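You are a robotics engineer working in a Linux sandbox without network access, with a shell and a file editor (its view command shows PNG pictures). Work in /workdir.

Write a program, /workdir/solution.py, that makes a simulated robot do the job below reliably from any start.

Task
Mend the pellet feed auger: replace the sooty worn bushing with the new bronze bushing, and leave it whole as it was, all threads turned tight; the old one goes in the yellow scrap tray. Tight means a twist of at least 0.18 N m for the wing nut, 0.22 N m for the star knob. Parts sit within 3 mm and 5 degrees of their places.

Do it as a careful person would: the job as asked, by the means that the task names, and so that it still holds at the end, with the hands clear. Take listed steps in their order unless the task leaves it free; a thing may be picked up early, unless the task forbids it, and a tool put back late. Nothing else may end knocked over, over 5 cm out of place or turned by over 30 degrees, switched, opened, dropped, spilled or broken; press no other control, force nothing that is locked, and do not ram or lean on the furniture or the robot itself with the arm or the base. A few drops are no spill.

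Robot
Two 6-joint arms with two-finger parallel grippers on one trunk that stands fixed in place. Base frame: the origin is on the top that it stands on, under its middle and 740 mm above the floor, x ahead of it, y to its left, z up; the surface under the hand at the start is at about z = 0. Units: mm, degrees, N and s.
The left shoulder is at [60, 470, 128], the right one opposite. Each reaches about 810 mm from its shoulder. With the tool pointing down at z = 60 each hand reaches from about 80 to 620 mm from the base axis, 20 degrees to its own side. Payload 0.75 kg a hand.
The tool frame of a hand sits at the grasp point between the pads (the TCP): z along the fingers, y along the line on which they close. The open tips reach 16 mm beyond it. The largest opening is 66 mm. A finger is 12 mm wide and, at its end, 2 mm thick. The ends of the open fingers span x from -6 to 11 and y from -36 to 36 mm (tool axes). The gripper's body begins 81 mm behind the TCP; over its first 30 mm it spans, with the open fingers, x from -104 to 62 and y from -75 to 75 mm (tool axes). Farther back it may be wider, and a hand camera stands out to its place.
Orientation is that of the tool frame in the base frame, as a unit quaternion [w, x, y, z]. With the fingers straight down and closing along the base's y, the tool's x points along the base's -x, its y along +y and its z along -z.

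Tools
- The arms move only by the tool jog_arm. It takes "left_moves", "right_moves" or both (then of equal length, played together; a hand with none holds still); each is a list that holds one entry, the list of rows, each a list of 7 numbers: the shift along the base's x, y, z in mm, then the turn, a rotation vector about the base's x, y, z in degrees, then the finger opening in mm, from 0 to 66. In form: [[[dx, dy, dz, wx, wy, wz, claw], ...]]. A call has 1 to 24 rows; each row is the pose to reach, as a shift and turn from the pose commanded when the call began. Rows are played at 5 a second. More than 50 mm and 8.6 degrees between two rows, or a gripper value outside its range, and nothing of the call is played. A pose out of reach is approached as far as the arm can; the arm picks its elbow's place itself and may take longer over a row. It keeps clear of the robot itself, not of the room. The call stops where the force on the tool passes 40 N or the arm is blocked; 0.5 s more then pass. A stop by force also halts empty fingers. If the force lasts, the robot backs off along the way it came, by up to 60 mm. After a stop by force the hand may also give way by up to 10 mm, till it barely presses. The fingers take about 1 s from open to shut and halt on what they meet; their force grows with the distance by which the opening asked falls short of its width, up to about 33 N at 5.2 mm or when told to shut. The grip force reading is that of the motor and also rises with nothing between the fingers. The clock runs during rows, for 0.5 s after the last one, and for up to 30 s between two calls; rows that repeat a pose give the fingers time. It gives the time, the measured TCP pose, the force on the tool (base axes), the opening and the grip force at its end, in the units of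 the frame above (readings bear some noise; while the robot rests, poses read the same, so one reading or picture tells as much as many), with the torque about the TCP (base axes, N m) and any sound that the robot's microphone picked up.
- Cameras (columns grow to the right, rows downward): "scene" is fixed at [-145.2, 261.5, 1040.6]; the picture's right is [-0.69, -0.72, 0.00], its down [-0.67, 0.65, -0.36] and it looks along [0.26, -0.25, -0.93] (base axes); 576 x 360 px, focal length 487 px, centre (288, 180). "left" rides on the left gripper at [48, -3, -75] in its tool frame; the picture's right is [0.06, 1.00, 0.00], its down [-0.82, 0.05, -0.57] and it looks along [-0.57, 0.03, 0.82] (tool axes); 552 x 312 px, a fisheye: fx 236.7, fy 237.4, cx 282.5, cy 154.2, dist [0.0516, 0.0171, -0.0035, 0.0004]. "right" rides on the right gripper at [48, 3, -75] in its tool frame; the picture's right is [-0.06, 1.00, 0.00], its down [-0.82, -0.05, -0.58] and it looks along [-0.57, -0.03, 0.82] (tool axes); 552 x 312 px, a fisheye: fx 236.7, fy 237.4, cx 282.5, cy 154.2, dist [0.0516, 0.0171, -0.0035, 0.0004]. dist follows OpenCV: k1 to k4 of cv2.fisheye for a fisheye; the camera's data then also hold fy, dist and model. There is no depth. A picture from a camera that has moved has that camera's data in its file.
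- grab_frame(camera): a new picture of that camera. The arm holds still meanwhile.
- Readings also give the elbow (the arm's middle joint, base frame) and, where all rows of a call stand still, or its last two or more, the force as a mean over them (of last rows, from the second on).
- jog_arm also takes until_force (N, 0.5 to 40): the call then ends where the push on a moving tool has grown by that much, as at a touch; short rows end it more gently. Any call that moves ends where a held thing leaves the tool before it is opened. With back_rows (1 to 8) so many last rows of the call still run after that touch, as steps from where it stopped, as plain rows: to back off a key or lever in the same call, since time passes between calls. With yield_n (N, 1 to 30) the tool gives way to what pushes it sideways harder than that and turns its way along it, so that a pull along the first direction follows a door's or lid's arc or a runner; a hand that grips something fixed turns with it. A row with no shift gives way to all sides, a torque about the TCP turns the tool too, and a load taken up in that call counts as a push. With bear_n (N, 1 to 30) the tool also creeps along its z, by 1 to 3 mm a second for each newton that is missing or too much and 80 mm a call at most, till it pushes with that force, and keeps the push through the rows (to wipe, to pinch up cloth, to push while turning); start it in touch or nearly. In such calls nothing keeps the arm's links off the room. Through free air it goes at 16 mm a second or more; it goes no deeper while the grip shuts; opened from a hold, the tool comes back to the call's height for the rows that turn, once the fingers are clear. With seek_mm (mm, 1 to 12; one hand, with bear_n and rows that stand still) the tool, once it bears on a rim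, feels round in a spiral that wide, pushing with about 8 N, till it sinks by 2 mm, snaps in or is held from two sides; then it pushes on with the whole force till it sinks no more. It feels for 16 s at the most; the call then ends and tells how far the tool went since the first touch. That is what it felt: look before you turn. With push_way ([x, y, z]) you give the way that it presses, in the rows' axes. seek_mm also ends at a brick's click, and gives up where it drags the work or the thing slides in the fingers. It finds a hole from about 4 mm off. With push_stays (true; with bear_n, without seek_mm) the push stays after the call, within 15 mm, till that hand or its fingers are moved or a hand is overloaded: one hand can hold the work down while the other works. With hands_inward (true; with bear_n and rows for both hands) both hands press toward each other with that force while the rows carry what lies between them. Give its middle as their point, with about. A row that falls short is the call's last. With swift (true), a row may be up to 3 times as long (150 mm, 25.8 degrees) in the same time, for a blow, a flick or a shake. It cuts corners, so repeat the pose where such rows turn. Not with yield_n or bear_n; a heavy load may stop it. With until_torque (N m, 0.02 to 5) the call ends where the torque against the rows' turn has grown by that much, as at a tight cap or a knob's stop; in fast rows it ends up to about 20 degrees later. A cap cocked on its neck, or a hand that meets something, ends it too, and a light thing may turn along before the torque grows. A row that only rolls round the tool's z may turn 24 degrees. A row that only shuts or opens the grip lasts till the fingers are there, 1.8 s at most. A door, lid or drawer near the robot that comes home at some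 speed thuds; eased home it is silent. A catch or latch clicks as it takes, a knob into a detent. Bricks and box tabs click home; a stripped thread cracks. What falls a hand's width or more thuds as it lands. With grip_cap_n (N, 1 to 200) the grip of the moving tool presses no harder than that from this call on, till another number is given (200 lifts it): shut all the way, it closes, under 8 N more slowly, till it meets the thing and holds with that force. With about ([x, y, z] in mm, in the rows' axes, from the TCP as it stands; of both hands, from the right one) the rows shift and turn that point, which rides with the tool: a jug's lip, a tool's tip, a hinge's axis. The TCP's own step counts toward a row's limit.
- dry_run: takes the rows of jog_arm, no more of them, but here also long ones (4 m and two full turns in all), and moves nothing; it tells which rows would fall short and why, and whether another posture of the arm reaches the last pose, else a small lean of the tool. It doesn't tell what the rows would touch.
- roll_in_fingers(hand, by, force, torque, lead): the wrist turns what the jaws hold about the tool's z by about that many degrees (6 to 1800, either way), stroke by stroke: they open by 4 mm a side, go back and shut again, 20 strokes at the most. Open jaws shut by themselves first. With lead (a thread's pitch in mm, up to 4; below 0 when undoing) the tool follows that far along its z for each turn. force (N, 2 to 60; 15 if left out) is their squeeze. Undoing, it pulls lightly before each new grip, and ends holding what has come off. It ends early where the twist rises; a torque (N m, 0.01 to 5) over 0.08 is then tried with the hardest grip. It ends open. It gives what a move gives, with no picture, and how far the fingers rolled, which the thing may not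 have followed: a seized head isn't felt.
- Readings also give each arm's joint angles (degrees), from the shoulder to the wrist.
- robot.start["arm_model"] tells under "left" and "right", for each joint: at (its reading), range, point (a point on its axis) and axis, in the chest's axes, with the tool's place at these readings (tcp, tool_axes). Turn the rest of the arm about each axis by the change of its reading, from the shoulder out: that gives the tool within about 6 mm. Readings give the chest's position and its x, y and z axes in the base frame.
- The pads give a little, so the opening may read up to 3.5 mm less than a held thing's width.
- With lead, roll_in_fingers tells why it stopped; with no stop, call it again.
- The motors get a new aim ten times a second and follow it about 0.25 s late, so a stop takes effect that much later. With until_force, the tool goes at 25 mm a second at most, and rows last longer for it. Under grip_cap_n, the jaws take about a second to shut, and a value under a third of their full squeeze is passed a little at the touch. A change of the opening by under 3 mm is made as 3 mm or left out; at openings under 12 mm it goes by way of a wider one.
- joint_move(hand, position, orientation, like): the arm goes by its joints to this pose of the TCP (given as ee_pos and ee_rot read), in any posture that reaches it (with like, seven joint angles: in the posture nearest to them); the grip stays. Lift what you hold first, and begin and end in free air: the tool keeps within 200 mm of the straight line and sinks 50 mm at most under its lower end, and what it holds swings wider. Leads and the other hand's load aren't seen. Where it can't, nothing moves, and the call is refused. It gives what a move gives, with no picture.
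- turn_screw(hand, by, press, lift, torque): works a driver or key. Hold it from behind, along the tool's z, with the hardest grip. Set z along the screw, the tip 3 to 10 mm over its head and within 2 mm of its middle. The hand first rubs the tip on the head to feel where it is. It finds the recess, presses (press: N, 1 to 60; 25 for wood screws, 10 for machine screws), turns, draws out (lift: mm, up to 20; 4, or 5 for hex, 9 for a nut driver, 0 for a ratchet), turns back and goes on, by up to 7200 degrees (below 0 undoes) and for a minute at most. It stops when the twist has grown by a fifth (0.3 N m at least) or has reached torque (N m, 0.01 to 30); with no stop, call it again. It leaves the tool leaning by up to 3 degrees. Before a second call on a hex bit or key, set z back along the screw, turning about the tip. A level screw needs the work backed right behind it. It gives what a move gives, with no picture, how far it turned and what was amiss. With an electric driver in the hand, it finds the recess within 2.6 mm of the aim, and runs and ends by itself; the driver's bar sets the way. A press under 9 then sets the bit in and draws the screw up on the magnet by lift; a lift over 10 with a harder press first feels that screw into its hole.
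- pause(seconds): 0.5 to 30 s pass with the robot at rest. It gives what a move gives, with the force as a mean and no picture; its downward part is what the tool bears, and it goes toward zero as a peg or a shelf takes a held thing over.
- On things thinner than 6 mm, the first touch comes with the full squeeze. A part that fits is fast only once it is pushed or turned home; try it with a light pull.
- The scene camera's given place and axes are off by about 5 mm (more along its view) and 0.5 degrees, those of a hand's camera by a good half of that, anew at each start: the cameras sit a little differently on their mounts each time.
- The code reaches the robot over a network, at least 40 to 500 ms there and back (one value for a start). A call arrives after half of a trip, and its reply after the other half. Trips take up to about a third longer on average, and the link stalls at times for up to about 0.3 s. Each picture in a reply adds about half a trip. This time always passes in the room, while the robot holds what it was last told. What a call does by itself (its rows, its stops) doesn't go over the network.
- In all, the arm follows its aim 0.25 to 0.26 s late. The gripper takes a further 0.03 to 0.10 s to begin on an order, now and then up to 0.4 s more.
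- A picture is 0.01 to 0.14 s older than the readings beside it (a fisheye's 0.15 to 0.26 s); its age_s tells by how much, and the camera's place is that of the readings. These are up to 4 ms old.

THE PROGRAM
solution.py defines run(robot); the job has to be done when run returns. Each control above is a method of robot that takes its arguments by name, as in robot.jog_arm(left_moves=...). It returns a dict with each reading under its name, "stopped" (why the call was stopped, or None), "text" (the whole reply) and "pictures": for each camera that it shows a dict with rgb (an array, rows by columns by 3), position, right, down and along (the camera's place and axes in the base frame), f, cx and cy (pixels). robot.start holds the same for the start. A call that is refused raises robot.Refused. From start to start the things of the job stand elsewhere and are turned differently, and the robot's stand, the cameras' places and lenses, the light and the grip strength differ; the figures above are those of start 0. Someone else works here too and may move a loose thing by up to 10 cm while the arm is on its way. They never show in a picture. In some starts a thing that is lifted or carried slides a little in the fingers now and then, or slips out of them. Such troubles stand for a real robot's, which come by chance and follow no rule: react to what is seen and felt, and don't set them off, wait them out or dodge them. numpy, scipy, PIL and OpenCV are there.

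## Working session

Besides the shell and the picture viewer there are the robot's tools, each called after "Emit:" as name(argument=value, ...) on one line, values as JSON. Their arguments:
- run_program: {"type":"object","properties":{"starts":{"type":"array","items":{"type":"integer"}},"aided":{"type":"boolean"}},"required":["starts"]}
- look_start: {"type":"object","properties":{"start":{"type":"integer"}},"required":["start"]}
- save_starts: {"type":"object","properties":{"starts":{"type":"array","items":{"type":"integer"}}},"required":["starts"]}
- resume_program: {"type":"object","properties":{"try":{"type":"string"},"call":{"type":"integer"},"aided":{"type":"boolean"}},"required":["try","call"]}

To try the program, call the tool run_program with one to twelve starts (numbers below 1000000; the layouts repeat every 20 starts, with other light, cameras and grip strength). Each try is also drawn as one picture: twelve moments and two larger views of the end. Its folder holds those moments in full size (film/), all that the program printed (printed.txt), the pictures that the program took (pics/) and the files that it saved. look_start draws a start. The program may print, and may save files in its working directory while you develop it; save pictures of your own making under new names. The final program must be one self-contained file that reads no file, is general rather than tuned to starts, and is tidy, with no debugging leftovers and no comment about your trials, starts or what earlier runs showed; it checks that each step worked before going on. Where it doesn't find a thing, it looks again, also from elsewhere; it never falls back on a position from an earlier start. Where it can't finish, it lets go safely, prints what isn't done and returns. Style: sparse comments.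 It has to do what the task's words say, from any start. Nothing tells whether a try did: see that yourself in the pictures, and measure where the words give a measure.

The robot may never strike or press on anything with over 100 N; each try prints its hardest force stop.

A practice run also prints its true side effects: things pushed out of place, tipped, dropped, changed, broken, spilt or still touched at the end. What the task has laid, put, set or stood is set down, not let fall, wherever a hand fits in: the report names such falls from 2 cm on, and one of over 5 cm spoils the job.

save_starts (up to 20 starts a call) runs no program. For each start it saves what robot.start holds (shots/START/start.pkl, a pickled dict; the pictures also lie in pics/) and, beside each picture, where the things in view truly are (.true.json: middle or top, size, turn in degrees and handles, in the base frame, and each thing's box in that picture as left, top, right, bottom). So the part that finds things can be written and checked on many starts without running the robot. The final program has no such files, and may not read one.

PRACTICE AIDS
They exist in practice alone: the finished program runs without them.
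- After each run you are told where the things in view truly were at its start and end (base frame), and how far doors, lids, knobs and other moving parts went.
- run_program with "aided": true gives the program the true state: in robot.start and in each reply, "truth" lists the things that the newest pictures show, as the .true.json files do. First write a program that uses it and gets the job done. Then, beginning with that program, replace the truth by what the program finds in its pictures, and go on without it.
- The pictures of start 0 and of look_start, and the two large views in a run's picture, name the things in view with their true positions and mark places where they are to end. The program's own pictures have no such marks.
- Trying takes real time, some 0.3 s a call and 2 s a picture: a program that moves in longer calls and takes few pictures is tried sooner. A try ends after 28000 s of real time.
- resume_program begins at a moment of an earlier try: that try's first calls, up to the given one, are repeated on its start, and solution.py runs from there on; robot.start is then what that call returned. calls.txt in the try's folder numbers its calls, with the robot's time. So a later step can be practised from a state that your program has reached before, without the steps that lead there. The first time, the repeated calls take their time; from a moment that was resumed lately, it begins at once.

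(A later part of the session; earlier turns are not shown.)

```bash
cd /workdir; cat src/50_plan.py src/60_find.py
```

```text
Places = collections.namedtuple("Places", "costs poses rise")
HAND_BOXES = [((-104, -75, -135), (62, 75, -81)), ((20, -25, -100), (66, 25, -62)), ((-55, -55, -245), (55, 55, -135))]
HAND_CORNERS = np.array([(x, y, high[2]) for low, high in HAND_BOXES for x in (low[0], high[0]) for y in (low[1], high[1])])
KNUCKLES = [(-10, -30, -40), (-10, 30, -40)]
STROKE_OPEN = 45.0
CHANCE = np.random.default_rng(0)
SWEEP = np.array([1, 1, 1, 0.5, 0.5, 0.2])  # how much each joint moves the hand


def outside(P, low, high):
    return np.maximum(np.subtract(low, P), P - high).max(1)


def clearance(tool, opening, points, kind=None, grasp=None):
    """How far the hand, and what it holds, stays from the points and the hand's body from the table."""
    near = points[np.abs(points - tool[:3, 3] + 110 * tool[:3, 2]).max(1) < 200]
    room = carry(tool, HAND_CORNERS)[:, 2].min() - 8
    if len(near):
        P = carry(inv(tool), near)
        x, y, back = P[:, 0], np.abs(P[:, 1]) - opening / 2, 16 - P[:, 2]
        fingers = np.max([-2 - 0.365 * back - x, x - 7.7 - 0.2 * back, -y, y - 2.1 - 0.43 * back, -back, back - 97], 0)
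        room = min(room, fingers.min(), *(outside(P, *box).min() - 5 for box in HAND_BOXES))
        if kind is not None:
            room = min(room, outside(carry(inv(grasp), P), kind.low, kind.high).min())
    return room


def forearm_clearance(arm, q, points):
    tall = points[points[:, 2] > 110]
    elbow, wrist = arm.chain.links(q)[2][[2, 4]]
    t = np.clip((tall - wrist) @ (elbow - wrist) / norm(elbow - wrist) ** 2, 0, 1)
    return np.linalg.norm(tall - wrist - t[:, None] * (elbow - wrist), axis=1).min(initial=500) - 45


def hop(lean, share):
    """How far the open hand rises on its way back, so that it passes over the part, also with the lower finger."""
    return 18 + 0.3 * abs(lean) * np.sin(np.pi * share)


def lean_of(tool):
    return 180 - tilt_of(tool)


class Planner:
    """Rates poses and ways of one arm among obstacle points."""

    def __init__(self, arm, points):
        self.arm, self.points, self.known = arm, points, {}

    def strains(self, tools, opening, rise, strokes):
        """What it costs the arm to work at each of these poses and rise from it, or inf; strokes turn half a round from there."""
        arm = self.arm
        # A hold that is already taken gets some leeway.
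        spare, dip = (0.45, 5) if arm.load else (0.0, 1)
        q = arm.postures(tools)
        strain = np.maximum(arm.strain(q), arm.strain(arm.postures(raised(tools, rise))))
        from_base = np.maximum(np.abs(carry_all(tools, KNUCKLES) - arm.shoulder * (1, 1, 0)) - Z * 80, 0)
        strain = np.maximum(strain, (185 - np.linalg.norm(from_base, axis=2).min(1)) / 32)
        tips = carry_all(tools, fingertips(opening))
        fine = (strain <= 1 + spare) & (tips[..., 2].min(1) > -dip) & (carry_all(tools, HAND_CORNERS)[..., 2].min(1) > 8.5)
        if strokes:
            fine &= np.abs(q[:, 5] + 180 * arm.chain.sense) < arm.LIMITS[5, 1]
        return np.where(fine, strain + 2 * np.maximum(strain - 0.7, 0) + np.abs(q[:, 5]) / 600, np.inf)

    def crowding(self, tool, opening, rise, strokes):
        """What the things around such a pose add to its cost."""
        if any(norm(d[:3]) < 45 and norm(d[3:]) < 25 for d in (gap(raised(tool, rise), T) for T in self.arm.shunned)):
            return np.inf
        poses = [(raised(tool, dz), opening) for dz in np.linspace(0, rise, 4)]
        if strokes:
            poses += [(rolled(tool, roll), STROKE_OPEN) for roll in (0, 180)]
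            for t in np.linspace(0, 1, 13):
                poses += [(rolled(tool, 180 * t), opening - 20), (raised(rolled(tool, 180 * t), hop(lean_of(tool), t)), STROKE_OPEN)]
        room = min(12, forearm_clearance(self.arm, self.arm.postures(tool[None])[0], self.points))
        for T, gape in poses:
            room = min(room, clearance(T, gape, self.points))
            if room < (-1.5 if self.arm.load else 0.5):
                return np.inf
        return 1.5 * (1 - room / 12)

    def cheapest(self, tools, extras, work, bound=np.inf, count=1, most=150):
        """So many of the poses, as (cost, index), that cost least and less than bound; work is (opening, rise, strokes)."""
        least, found = extras + self.strains(tools, *work), []
        for i in np.argsort(least)[:most]:
            if least[i] >= bound:
                break
            key = (np.round(tools[i, :3] * (100, 100, 100, 1)).astype(int).tobytes(), work)
                self.known[key] = self.crowding(tools[i], *work)
            if least[i] + self.known[key] < bound:
                found = sorted([*found, (least[i] + self.known[key], i)])[:count]
                bound = found[-1][0] if len(found) == count else bound
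        return found

    def placing(self, kind, grasp, opening, places, bound=np.inf):
        """The cheapest of the places for a part held so, as (cost, pose); the pose is None if there is none."""
        costs, poses, rise = places
        if len(poses) and tilt_of(poses[0]) % 179 > 1:
            # A tilted part is spun about its axis till the fingers close level.
            poses = np.vstack([rolled(poses, yaw_of(inv(grasp)) + turn) for turn in (0, 180)])
            costs = np.tile(costs, 2)
        strokes = kind.pitch > 0 and bool((poses[:, 2, 3] > 100).any())
        for cost, i in self.cheapest(poses @ inv(grasp), costs, (opening, rise, strokes), bound) if len(poses) else ():
            return cost, poses[i]
        return np.inf, None

    def hold(self, kind, source, rise, places, strokes=False, step=15):
        """The cheapest hold on a part at source with which it also gets to one of the places, or None."""
        if not len(places.poses):
            return None
        best, opening = (np.inf, None), kind.grip(source)[2]
        slant = abs(tilt_of(source) - tilt_of(places.poses[0])) / 2
        leans = range(-52, 53, 4) if slant > 10 else range(-42, 43, 6)
        ways = itertools.product(leans, *(((0, 15, -15, 30, -30), (0, 6, -6)) if kind is PLATE else ((0,), (0,))))
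        ways = [(abs(abs(lean) - slant) / 9 + 0.4 * (lean < 0) + abs(along) / 10 + abs(cant) / 3, lean, along, cant) for lean, along, cant in ways]
        for base, *way in sorted(ways):
            if base >= best[0]:
                break
            holds = kind.holds(source, step if strokes or kind.period == 15 else kind.period, *way)
            for first, i in self.cheapest(source @ holds, base, (opening, rise, strokes), best[0], 4):
                second, _ = self.placing(kind, inv(holds[i]), opening, places, best[0] - first)
                best = min(best, (first + second, holds[i]), key=lambda option: option[0])
        if best[1] is None and step > 5 and (strokes or kind is BUSHING):
            return self.hold(kind, source, rise, places, strokes, 5)
        return best[1]

    def place_for_load(self, places):
        arm = self.arm
        return self.placing(arm.load.kind, arm.grasp, min(66.0, round(arm.opening) + 20), places)[1]

    def room_at(self, q, opening):
        arm = self.arm
        tool, kind = arm.tool_at(q), arm.load and arm.load.kind
        lowest = carry(tool @ arm.grasp, kind.points)[:, 2].min() if kind else tool[2, 3] - 16
        return min(lowest, clearance(tool, opening, self.points, kind, arm.grasp), forearm_clearance(arm, q, self.points))

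    def ascent(self, q, opening):
        """Joint poses, with their heights, that lead up from q, sidestepping where the arm or the room asks for it."""
        arm, way = self.arm, []
        while True:
            tool = arm.tool_at(q)
            way.append((tool[2, 3], q))
            inward = (arm.shoulder - tool[:3, 3] + 200 * tool[:3, 2]) * (1, 1, 0)
            best = -np.inf, None
            for step, turn in [(0, 0), *((step, turn) for step in (18, 36) for turn in (0, 60, -60, 120, -120, 180))]:
                if tool[2, 3] > 340 or best[0] > 20 - step / 6:
                    break
                new = arm.reach(pose(tool[:3, :3], tool[:3, 3] + rot(Z * turn) @ inward / norm(inward) * step + Z * 40),
                                spare=max(0, arm.strain(q) - 1) + 0.2)
                if new is not None:
                    new[5] = q[5] + wrap(new[5] - q[5])
                    best = max(best, (min(21, self.room_at(new, opening)) - step / 6, new), key=lambda option: option[0])
            q = best[1]
            if q is None:
                return way

    def rooms(self, way, opening):
        """The room at small steps along a way of joint poses."""
        for a, b in zip(way, way[1:]):
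            for q in np.linspace(a, b, 2 + int((np.abs(b - a) * SWEEP).max() / 1.2)):
                yield self.room_at(q, opening)

    def detour(self, goal, opening, margin):
        """Legs that lead to the goal by two poses picked from a scatter around the way's ends, or None."""
        def free(*way):
            return all(room >= margin for room in self.rooms(way, opening))

        def handy(q):
            tool = self.arm.tool_at(q)
            return lean_of(tool) < 50 and (np.abs(tool[:3, 3]) < (500, 560, 400)).all() and self.room_at(q, opening) > margin + 12

        start, scatter = self.arm.q, CHANCE.normal(size=(400, 6)) * (22, 10, 22, 15, 20, 25)
        firsts, lasts = ([q for q in np.clip([Arm.HOME, *(end + scatter)], *Arm.LIMITS.T) if handy(q) and free(end, q)] for end in (start, goal))
        ways = sorted(([start, a, b, goal] for a in firsts for b in lasts), key=lambda way: np.linalg.norm(np.diff(way, axis=0) * SWEEP, axis=1).sum())
        return next(([[q] for q in way[1:]] for way in ways[:100] + ways[100::1 + len(ways) // 300] if free(*way[1:3])), None)

    def route(self, goal, opening):
        """Legs, each a list of joint poses, that lead to the goal over everything in between; none if there is no way."""
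        start = self.arm.q
        wanted = min(20, self.room_at(start, opening) - 1, self.room_at(goal, opening) - 1)
        best = min(self.rooms([start, goal], opening)), [[goal]]
        ascents = [] if best[0] >= wanted else [self.ascent(q, opening) for q in (start, goal)]
        for height, via in [*((height, []) for height in range(130, 371, 40)), (250, [Arm.HOME]), (370, [Arm.HOME])]:
            if best[0] >= wanted:
                break
            up, down = ([q for i, (z, q) in enumerate(way) if not i or z < height + 20] for way in ascents)
            room = min(self.rooms(up + via + down[::-1], opening))
            if room > best[0] + 1:
                best = room, [leg for leg in (up[1:], via, down[-1:], down[-2::-1]) if leg]
        for margin in (min(wanted, 12), min(wanted, 4)):
            legs = best[1] if best[0] >= margin else self.detour(goal, opening, margin)
            if legs:
                return legs
        return []


def tint(view, name):
    """How much each pixel has the colour of that name, from 0 to 1, whatever the light's cast."""
    light = np.log(view.rgb.astype(np.float32) + 12)
    ratios = light[..., :2] - light[..., 1:]
    u, v = np.moveaxis(ratios - np.median(ratios[(view.lab[..., 0] > 45) & ~view.masked], 0), -1, 0)
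    strength = {"red": (u - np.maximum(v, 0) - 0.15) / 0.3, "yellow": (v - 1.5 * u - 0.1) / 0.2,
                "bronze": np.minimum(u + v - 0.2, 2 * v - u) / 0.3}[name]
    return cv2.GaussianBlur(np.clip(strength, 0, 1), (0, 0), 0.8)


def morph(mask, operation, radius):
    disc = cv2.getStructuringElement(cv2.MORPH_ELLIPSE, (2 * radius + 1,) * 2)
    return cv2.morphologyEx(mask.astype(np.uint8), operation, disc) > 0


def regions(mask, least):
    count, labels, stats, _ = cv2.connectedComponentsWithStats(mask.astype(np.uint8), connectivity=4)
    return [labels == i for i in range(1, count) if stats[i, cv2.CC_STAT_AREA] >= least]


def busy(view, limit):
    """Pixels that are on an edge or dark, as no bare table is."""
    lab = cv2.GaussianBlur(view.lab, (0, 0), 0.9)
    slope = np.hypot(*(np.linalg.norm(cv2.Sobel(lab, cv2.CV_32F, i, 1 - i) / 8, axis=2) for i in (0, 1)))
    return (slope > limit) | (lab[..., 0] < 30)


def tabletop(view):
    """Pixels of the wide plain stretches."""
    marks = sum(regions(busy(view, 1.6), 30), view.masked | (np.linalg.norm(view.lab[..., 1:], axis=2) > 30))
    wide = regions(morph(~marks, cv2.MORPH_ERODE, 3 if view.k is None else 9), 2000 if view.k is None else 800)
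    return morph(sum(wide, np.zeros_like(marks)), cv2.MORPH_DILATE, 3 if view.k is None else 9)


class Table:
    """A map of the table: where it is bare, and what stands on it besides the job's things."""

    CELL, LOW, HIGH = 4.0, np.array([-40.0, -600.0]), np.array([640.0, 600.0])
    TALLEST = 270.0

    def __init__(self):
        self.grid = np.stack(np.meshgrid(*(np.arange(a, b, self.CELL) for a, b in zip(self.LOW, self.HIGH)), [0.0], indexing="ij"), -1)[:, :, 0]
        self.bare = np.zeros(self.grid.shape[:2], bool)
        self.obstacles = self.cells(24) + Z * self.TALLEST

    def index(self, P):
        i = np.clip(np.round((np.asarray(P)[..., :2] - self.LOW) / self.CELL).astype(int), 0, np.subtract(self.bare.shape, 1))
        return i[..., 0], i[..., 1]

    def cells(self, step):
        return self.grid[::int(step / self.CELL), ::int(step / self.CELL)].reshape(-1, 3)

    def heap(self, blocked):
        """Points on the top and sides of what covers these cells: it leans back where it faces the robot, else it is sheer."""
        soft = cv2.GaussianBlur(blocked.astype(np.float32), (0, 0), 6)
        rim, (ahead, aside) = blocked & ~morph(blocked, cv2.MORPH_ERODE, 3), np.gradient(soft)
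        foot = blocked & ~morph(blocked, cv2.MORPH_ERODE, 1) & (ahead > 1.2 * np.abs(aside))
        height = np.minimum(15 + 2.7 * self.CELL * cv2.distanceTransform((~foot).astype(np.uint8), cv2.DIST_L2, 5), self.TALLEST)
        layers = [(blocked, height), *((rim & (height > z), 0 * height + z) for z in np.arange(15, self.TALLEST, 30))]
        return np.vstack([(self.grid + Z * z[..., None])[::3, ::3][where[::3, ::3]] for where, z in layers])

    def assume_full(self, middle):
        """Until the table is charted, takes it for a pit with the work at its bottom."""
        cells = self.cells(16)
        height = 2 * np.linalg.norm(cells - middle, axis=1) - 160
        self.obstacles = (cells + Z * np.minimum(height, self.TALLEST)[:, None])[height > 20]

    def covered(self, points, margin):
        """The cells under these points, with a margin."""
        mask = np.zeros(self.bare.shape, bool)
        mask[self.index(points)] = True
        return morph(morph(mask, cv2.MORPH_CLOSE, 3), cv2.MORPH_DILATE, round(margin / self.CELL))

    def chart(self, views, middle, known):
        """Maps the table from the views; known are points of the things that count apart."""
        distance, none = np.linalg.norm(self.grid - middle, axis=2), np.zeros_like(self.bare)
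        plain = (morph(self.top(view, tabletop(view), 0)[0] > 0.5, cv2.MORPH_ERODE, 1) for view in views)
        bare = sum((r for mask in plain for r in regions(mask, 30) if distance[r].min() < 380), none)
        bare = morph(sum((r for r in regions(morph(bare, cv2.MORPH_OPEN, 2), 2000) if distance[r].min() < 250), none), cv2.MORPH_DILATE, 1)
        rest = ~morph(bare, cv2.MORPH_DILATE, 1) & ~self.covered(np.vstack([known, ROBOT_POINTS]), 24)
        blocked = morph(sum(regions(morph(rest, cv2.MORPH_OPEN, 9), 300), none), cv2.MORPH_CLOSE, 20)
        self.bare = morph(bare, cv2.MORPH_DILATE, 1) & ~blocked
        self.obstacles = np.vstack([ROBOT_POINTS, self.heap(cv2.dilate(blocked.astype(np.uint8), np.ones((1, 7))) > 0)])

    def top(self, view, image, z):
        """The image as it lies on the level z, and where the view shows that level."""
        uv = view.pixels(self.grid + Z * z)
        seen = view.clear(uv)
        return view.sample(uv, image.astype(np.float32)) * seen, seen

    def stamp(self, cue, seen, half, count, yaws=range(0, 180, 6)):
        """The best places, as (score, pose), of a rectangle that holds the cue while its surround does not."""
        def mean(part):
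            return np.divide(*(cv2.filter2D(a.astype(np.float32), -1, part / part.sum()) + b for a, b in ((cue, 0), (seen, 0.15))))

        n = int(norm(half) / self.CELL) + 6
        cells = np.stack(np.mgrid[-n:n + 1, -n:n + 1], -1) * self.CELL
        outs = [(np.abs(cells @ rot(Z * yaw)[:2, :2]) - half).max(-1) for yaw in yaws]
        scores = [mean(out < 0) - 1.5 * mean((out > 5) & (out < 22)) for out in outs]
        best, turn, found = np.max(scores, 0), np.argmax(scores, 0), []
        for _ in range(count):
            i = np.unravel_index(best.argmax(), best.shape)
            found.append((best[i], upright(self.grid[i], yaws[turn[i]])))
            best[np.linalg.norm(self.grid - self.grid[i], axis=2) < max(40, 0.7 * max(half))] = -1
        return [place for place in found if place[0] > 0.12]

    def spot(self, view, colour, z, half, shape):
        """Places of a big coloured thing whose edges the view bears out, as (score, pose), the best first."""
        found = []
        for score, guess in self.stamp(*self.top(view, tint(view, colour), z), half, 3):
            T, share = fit_part(view, shape, guess, np.diag(np.square([8, 8, 3, 0.7, 0.7, 6])), (7, 5, 4, 3, 3, 2, 2, 2), step=4)
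            found.append((score * share, upright(T[:3, 3] * (1, 1, 0), yaw_of(T))))
        return sorted(found, key=lambda place: -place[0])

    def blobs(self, views, points, colour, half):
        """Small things on the table, as (score, pose), apart from the things that the points stand for."""
        relief = np.zeros(self.bare.shape, np.float32)
        np.maximum.at(relief, self.index(points), points[:, 2])
        relief = cv2.dilate(cv2.morphologyEx(relief, cv2.MORPH_CLOSE, np.ones((5, 5), np.uint8)), np.ones((3, 3), np.uint8))
        cue, weight = 0, 0
        for view in views:
            marks = morph(busy(view, 3.5), cv2.MORPH_CLOSE, 2)
            top, seen = self.top(view, np.maximum(tint(view, colour), 0.4 * marks) if colour else marks, 10)
            eye = view.pose[:3, 3]
            for z in (3, *range(10, int(min(self.TALLEST, eye[2])), 10)):
                seen &= relief[self.index(self.grid + (eye - self.grid) * max(z - 10, 0) / (eye[2] - 10))] < z
            cue, weight = cue + top * seen, weight + seen
        yaws = range(0, 180, 6) if half[0] > 2 * half[1] else (0,)
        return self.stamp(cue / np.maximum(weight, 1), weight > 0, half, 20, yaws)

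    def bareness(self, p):
        return cv2.blur(self.bare.astype(np.float32), (11, 11))[self.index(p)]

    def room(self, taken):
        """A function that gives how far a place is from all that is not bare table."""
        used = np.zeros(self.bare.shape, np.uint8)
        used[self.index(taken)] = 1
        free = self.bare & (cv2.morphologyEx(used, cv2.MORPH_CLOSE, np.ones((5, 5), np.uint8)) == 0)
        distance = cv2.distanceTransform(np.pad(free, 1).astype(np.uint8), cv2.DIST_L2, 5)[1:-1, 1:-1] * self.CELL
        return lambda p: distance[self.index(p)]
```

```bash
cd /workdir; cat src/65_bench.py
```

```text
class Bench:
    """What is known of the things on the table, and the moving about and looking that keeps it true."""

    HOVER = 35.0
    ON_TABLE = 2, 2, 1.5, 0.01, 0.01, 6  # how far a fit may move a loose part

    def __init__(self, robot):
        self.robot, self.cal, self.table = robot, Calibration(), Table()
        self.arms = [Arm(robot, name, self.cal) for name in ("left", "right")]
        shaft = (SHAFT_TOP, 3.0), (SHAFT_THREAD, 2.4)
        self.old = Part("worn bushing", BUSHING, (0, 0, 82), shaft)
        self.new = Part("new bushing", BUSHING, (0, 0, 82), (*shaft, (SHOULDER, 0.5), (94, 0.5)), "bronze", pinned=False)
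        self.plate = Part("retainer plate", PLATE, (0, 0, 106), (*shaft, (SHOULDER, 0.8), (STUD_TOP, 0.9), (STUD_THREAD, 1.0)), "red")
        self.nuts = [Part(f"{which} wing nut", NUT, (STUD * i, 0, STUD_THREAD), [(STUD_TOP, 0.7)])
                     for which, i in (("first", 1), ("second", -1))]
        self.gear = Part("drive gear", GEAR, (0, 0, SHOULDER), [(SHAFT_TOP, 0.9), (SHAFT_THREAD, 0.4)])
        self.knob = Part("star knob", KNOB, (0, 0, SHAFT_THREAD), [(SHAFT_TOP, 0.7)])
        self.parts = [self.old, self.new, self.plate, *self.nuts, self.gear, self.knob]
        self.tray, self.scene_shift = None, np.zeros(3)

    @property
    def arm(self):
        """The arm that works on the auger."""
        return self.arms[0]

    def where(self, part):
        return self.cal.auger() @ part.pose if part.pinned else part.pose

    def holder(self, part):
        return next((arm for arm in self.arms if arm.load is part), None)

    def lying(self, without=None):
        """The parts that are in no hand and whose place is known."""
        return [p for p in self.parts if p is not without and p.pose is not None]

    def things(self, without=None):
        """Points on the auger, the tray and the parts."""
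        points = [carry(self.cal.auger(), HOUSING_POINTS), *(carry(self.where(p), p.kind.points) for p in self.lying(without))]
        return np.vstack(points + ([] if self.tray is None else [carry(self.tray, TRAY_POINTS)]))

    def planner(self, arm, without=None):
        return Planner(arm, np.vstack([self.things(without), self.table.obstacles]))

    def hiders(self, arm, without=None):
        """What may hide edges, as (solids, pose)."""
        solids = [(p.kind.bulk, self.where(p)) for p in self.lying(without)]
        return solids + ([(arm.load.kind.bulk, arm.tool @ arm.grasp)] if arm.load else [])

    def check_load(self, arm):
        if arm.load and arm.opening < 2:
            part, arm.load = arm.load, None
            part.lose(arm.tool @ arm.grasp)
            raise Trouble(f"the {part.name} slipped out of the fingers")

    def go(self, arm, goal, claw=66.0):
        """Takes the hand through free air to a true pose, or to joint angles; a hand that holds something stays shut."""
        claw = None if arm.load else claw
        q = goal if np.ndim(goal) == 1 else arm.reach(goal, spare=0.4)
        for _ in range(0 if q is None else 2):
            if arm.adrift:
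                arm.resync()
            for leg in self.planner(arm).route(q, max(arm.opening, claw or 0)):
                reply = arm.travel(leg, claw)
                self.check_load(arm)
                if reply["stopped"]:
                    break
            if np.abs(arm.q - q).max() < 2.5:
                return
            arm.adrift = True
        arm.shunned.append(goal if q is None else arm.tool_at(q))
        raise Trouble("the arm finds no way to a pose")

    def home(self, arm):
        if np.abs(arm.q - Arm.HOME).max() > 3:
            self.go(arm, Arm.HOME)

    def use(self, arm):
        """Clears the other arm away, and calibrates this one before its first work."""
        self.home(self.arms[arm is self.arm])
        if not arm.calibrated and not self.calibrate(arm):
            raise Trouble(f"the {arm.name} hand cannot make out the auger")

    def glance(self, arm, target, distance, floor, turn=0.0, slant=15.0):
        """Takes the hand, no lower than floor, to where its camera looks down on the target; tells whether it can."""
        hands, costs = [], []
        for lean in (20, 5, 35, -10, -25, -40):
            for aside in (0, 25, -25, 55, -55, 90, -90):
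                hand = hand_pose((0, 0, 0), heading(target - arm.shoulder) + arm.side * (turn + aside), lean)
                hand[:3, 3] = target - carry(hand, arm.lens[:3, 3] + rot(-Y * 18) @ Z * distance)
                hands.append(raised(hand, max(0, floor - hand[2, 3])))
                costs.append(abs(lean - slant) / 25 + abs(aside) / 60)
        found = self.planner(arm).cheapest(np.array(hands), costs, (66.0, 0, False))
        if found:
            self.go(arm, hands[found[0][1]])
        return bool(found)

    def see_auger(self, arm, wide=False):
        view, to_auger = arm.look(), inv(self.cal.auger())
        plated = self.plate.pinned and self.plate.pose[2, 3] < self.plate.seat[2, 3] + 3
        shape = HOUSING + [SEATED_PLATE] * int(plated)
        others = [(solids, to_auger @ T) for solids, T in self.hiders(arm, self.plate if plated else None)]
        if wide and arm.opening > 60:
            arm.fit_fingers(view)
        view.fits = arm.fit_auger(view, shape, others, wide)
        if wide and plated and not view.fits:
            for _, T in self.table.spot(view, *AUGER_MARK)[:1]:
                T = rolled(T, 180 * (T[:3, 0] @ self.cal.auger()[:3, 0] < 0))
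                view.fits = arm.fit_auger(view, shape, others, wide, inv(T) @ view.pose)
        return view

    def calibrate(self, arm):
        """Looks at the auger from several sides; tells whether it is there."""
        good = 0
        for n, turn in enumerate((60, 0, -60, 120, 20, -100, 80)):
            if self.glance(arm, self.cal.auger()[:3, 3] + Z * 100, *((215, 225) if good else (250, 255)), turn):
                good += self.see_auger(arm, wide=True).fits
            if good >= 4 or (n >= 2 and not good):
                break
        arm.calibrated = good >= 2
        return arm.calibrated

    def scene(self):
        for arm in self.arms:
            self.home(arm)
        view = View(self.robot.grab_frame(camera="scene")["pictures"]["scene"])
        view.pose = pose(p=self.scene_shift) @ view.read
        return view

    def overview(self, arm):
        """Pictures of the table from high above."""
        self.home(self.arms[arm is self.arm])
        return [self.see_auger(arm) if arm.calibrated else arm.look()
                for x, y in ((230, -140), (180, 60), (330, 60), (180, 300), (330, 420))
                if self.glance(arm, np.array([x, y * arm.side, 0.0]), 420, 305)]

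    def sweeps(self, near, views=None):
        """Ever wider looks for something, each a list of views."""
        if views:
            yield views
        arm = next((arm for arm in self.arms if arm.load), self.arm)
        if near is not None:
            self.use(arm)
            for turn in (0, 80):
                yield [arm.look()] if self.glance(arm, near * (1, 1, 0), 330, 200, turn) else []
        yield [self.scene(), *self.overview(arm)]
        self.use(self.arms[arm is self.arm])
        yield self.overview(self.arms[arm is self.arm])

    def find_auger(self, views):
        """Tries the likeliest places of the auger until a hand's camera bears one out."""
        found = [(score, T, view) for view in views for score, T in self.table.spot(view, *AUGER_MARK)]
        for _, T, view in sorted(found, key=lambda place: -place[0])[:2]:
            self.cal.suppose(T)
            self.table.assume_full(T[:3, 3])
            self.arms.sort(key=lambda arm: norm(arm.shoulder - T[:3, 3]))
            self.home(self.arms[1])
            if self.calibrate(self.arm):
                self.scene_shift += (self.cal.auger()[:3, 3] - T[:3, 3]) * (view.k is None)
                return True
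        self.table = Table()
        return False

    def find_tray(self, views=None):
        for views in self.sweeps(None if views else self.tray[:3, 3], views):
            found = [(score + 0.1 * (view.k is not None), T) for view in views
                     for score, T in self.table.spot(view, *TRAY_MARK) if score > 0.25]
            if found:
                self.tray = max(found, key=lambda place: place[0])[1]
                return
        raise Trouble("the yellow tray is not to be found")

    def see_tray(self, arm):
        """Corrects the tray's place from just above it, or seeks it if it has gone."""
        view = arm.look()
        T, share = fit_part(view, TRAY, slide_into_place(view, TRAY, self.tray, 24)[0], np.diag(np.square([6, 6, 2, 0.3, 0.3, 4])),
                            (9, 7, 5, 4, 3, 2, 2), self.hiders(arm), step=3)
        if share < 0.55:
            self.find_tray()
            raise Trouble("the tray is not where it was")
        self.tray = upright(T[:3, 3] * (1, 1, 0), yaw_of(T))

    def survey(self):
        scene = self.scene()
        if not (self.arm.calibrated or self.find_auger([scene]) or any(self.find_auger(self.overview(arm)) for arm in list(self.arms))):
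            raise Trouble("the auger is not to be found")
        scene.pose = pose(p=self.scene_shift) @ scene.read
        views = [scene, *self.overview(self.arm)]
        self.find_tray(views)
        self.table.chart(views, self.cal.auger()[:3, 3], self.things())
        self.search(self.new, views)
        self.table.chart(views, self.cal.auger()[:3, 3], self.things())

    def match(self, view, shape, guesses, spread, camera=None, others=()):
        """Fits the edges from each guess; gives the best pose and its share of edges met."""
        fits = [fit_part(view, shape, guess, np.diag(np.square(spread)), (7, 5, 4, 3, 2, 2), others, camera) for guess in guesses]
        return max(fits, key=lambda fit: fit[1])

    def see_part(self, arm, part, guesses=None):
        """Corrects the part's pose from a close look; tells whether it is there."""
        view, shape = self.see_auger(arm) if part.pinned else arm.look(), part.kind.shape(part.tilt())
        turns = {NUT: range(-75, 91, 15), KNOB: range(-24, 25, 12), GEAR: (-5, 0, 5)}.get(part.kind, (0,))
        guesses = [rolled(T, turn) for T in guesses or [self.where(part)] for turn in (turns if part.tilt() < 30 else (0,))]
        if not part.pinned:
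            guesses += [slide_into_place(view, shape, T, 24)[0] for T in guesses]
        T, share = self.match(view, shape, guesses, [0.7, 0.7, 2, 0.3, 0.3, 6] if part.pinned else self.ON_TABLE,
                              others=[(HOUSING, self.cal.auger()), *self.hiders(arm, part)])
        if share < 0.55:
            return False
        local = inv(self.cal.auger()) @ T
        part.pose = upright((*part.seat[:2, 3], local[2, 3]), yaw_of(local)) if part.pinned else T
        return True

    def see_load(self, arm, view=None):
        """Finds how the part sits in the fingers, also where it has slid or swung in them."""
        view, part = view or arm.look(), arm.load
        self.check_load(arm)
        shape, spread = part.kind.shape(part.tilt()), [1.5, 0.3, 1.5, 0.7, 0.8, 5 if part.kind is NUT else 2]
        guesses, pads = [rolled(arm.grasp, turn) for turn in ((0, -22, 22) if shape is NUT.edges else (0,))], pose(p=Z * PADS)
        T, share = self.match(view, shape, guesses, spread, arm.mount())
        for tips in ((0,), (-8, 8, -16, 16)):
            if share < 0.7:
                shifted = [pads @ pose(rot(Y * tip), (x, 0, z)) @ inv(pads) @ guess
                           for guess in guesses for x in (-4, 0, 4) for z in (0, 4) for tip in tips]
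                T, share = max((T, share + 0.08), self.match(view, shape, shifted, spread, arm.mount()), key=lambda fit: fit[1])
        if share > 0.6:
            arm.grasp = T
        return view

    def blobs(self, part, views, obstacles):
        """Where, within the hands' working area, the views show something that may be the part; the likeliest first."""
        def likelihood(score, p):
            near = self.cal.auger()[:3, 3] if part.last_seen is None else part.last_seen
            return score * (0.3 + self.table.bareness(p)) / (1 + (norm((p - near)[:2]) / 200) ** 2)

        points, high = np.vstack([self.things(part), obstacles]), part.kind.high
        found = self.table.blobs(views, points, part.colour, high[:2] if part.kind is PLATE else high[[0, 0]])
        found.sort(key=lambda blob: -likelihood(blob[0], blob[1][:3, 3]))
        return [T for _, T in found if 10 < T[0, 3] < 520 and abs(T[1, 3]) < 580 and self.vacant(part)(T[:3, 3])]

    def vacant(self, part):
        """A function that tells whether the other things leave a place on the table to the part."""
        points = np.vstack([self.things(part), ROBOT_POINTS])
        points = points[(points[:, 2] > 5) & (points[:, 2] < 45), :2]
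        return lambda p: np.linalg.norm(points - p[:2], axis=1).min() > 11

    def sightings(self, arm, part, view, T):
        """For each tilt at which the part may rest, the pose near T that meets the view best, with its share."""
        kind, vacant, found = part.kind, self.vacant(part), {}
        for tilt, rests in itertools.groupby(kind.rests, key=lambda rest: rest[0]):
            yaws = range(0, 360, 15) if tilt % 180 else range(0, kind.period, 5 if kind is GEAR else 15)
            slid = [slide_into_place(view, kind.shape(tilt), rolled(T, yaw) @ kind.laid(*rest), 56) for rest in rests for yaw in yaws]
            guesses = [guess for guess, _ in sorted(slid, key=lambda place: -place[1]) if vacant(kind.middle(guess))]
            if guesses:
                found[tilt] = self.match(view, kind.shape(tilt), guesses[:4], self.ON_TABLE,
                                         others=[(HOUSING, self.cal.auger()), *self.hiders(arm, part)])
        return found

    def inspect(self, part, blob):
        """Looks closely at something on the table, from above and aslant; tells whether both looks show the part."""
        def look(T, *way):
            if any(self.glance(arm, T[:3, 3] + Z * 10, distance, 80, *way) for distance in (150, 210)):
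                return self.sightings(arm, part, arm.look(), T)

        for arm in sorted(self.arms, key=lambda arm: norm(blob[:3, 3] - arm.shoulder) > 560):
            if arm.load or norm(blob[:3, 3] - arm.shoulder) > 760:
                continue
            self.use(arm)
            first, middle = look(blob), part.kind.middle
            if first is None:
                continue
            T, share = max(first.values(), key=lambda fit: fit[1], default=(None, 0))
            second = share > 0.6 and look(upright(middle(T) * (1, 1, 0), yaw_of(T)), 70, -10) or {}
            both = [((first[tilt][1] + share) / 2, T) for tilt, (T, share) in second.items()
                    if tilt in first and norm(middle(T) - middle(first[tilt][0])) < 10]
            share, T = max(both, key=lambda fit: fit[0], default=(0, None))
            part.pose = T if share > 0.66 else None
            return share > 0.66
        return False

    def on_pin(self, part):
        """Looks whether a part that was let go over its pin has come to rest on it."""
        seat = self.cal.auger() @ part.seat
        if part.last_seen is None or norm((part.last_seen - seat[:3, 3])[:2]) > 15:
            return False
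        self.use(self.arm)
        if not self.glance(self.arm, seat[:3, 3] + Z * 20, 160, SHAFT_TOP + 55, 45):
            return False
        part.pinned, part.pose = True, part.seat
        heights = (part.kind.travel,) if part.kind.pitch else (0, *(gate - seat[2, 3] for gate, _ in part.gates[1:]))
        if not self.see_part(self.arm, part, [raised(seat, height) for height in heights]):
            part.pinned, part.pose = False, None
        return part.pinned

    def search(self, part, views=None):
        """Finds a part whose place is not known."""
        if part.pose is not None or self.holder(part) or self.on_pin(part):
            return
        tried = []
        for views in filter(None, self.sweeps(part.last_seen, views)):
            # Close to an obstacle the part may have been charted as a piece of it.
            for obstacles, count in ((self.table.obstacles, 3), (ROBOT_POINTS, 2 * (len(views) > 1))):
                fresh = [T for T in self.blobs(part, views, obstacles) if sum(norm(T[:3, 3] - p) < 25 for p in tried) < 1 + (count > 2)]
                for blob in fresh[:count]:
                    tried.append(blob[:3, 3])
                    if self.inspect(part, blob):
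                        return
        raise Trouble(f"the {part.name} is not to be found")
```

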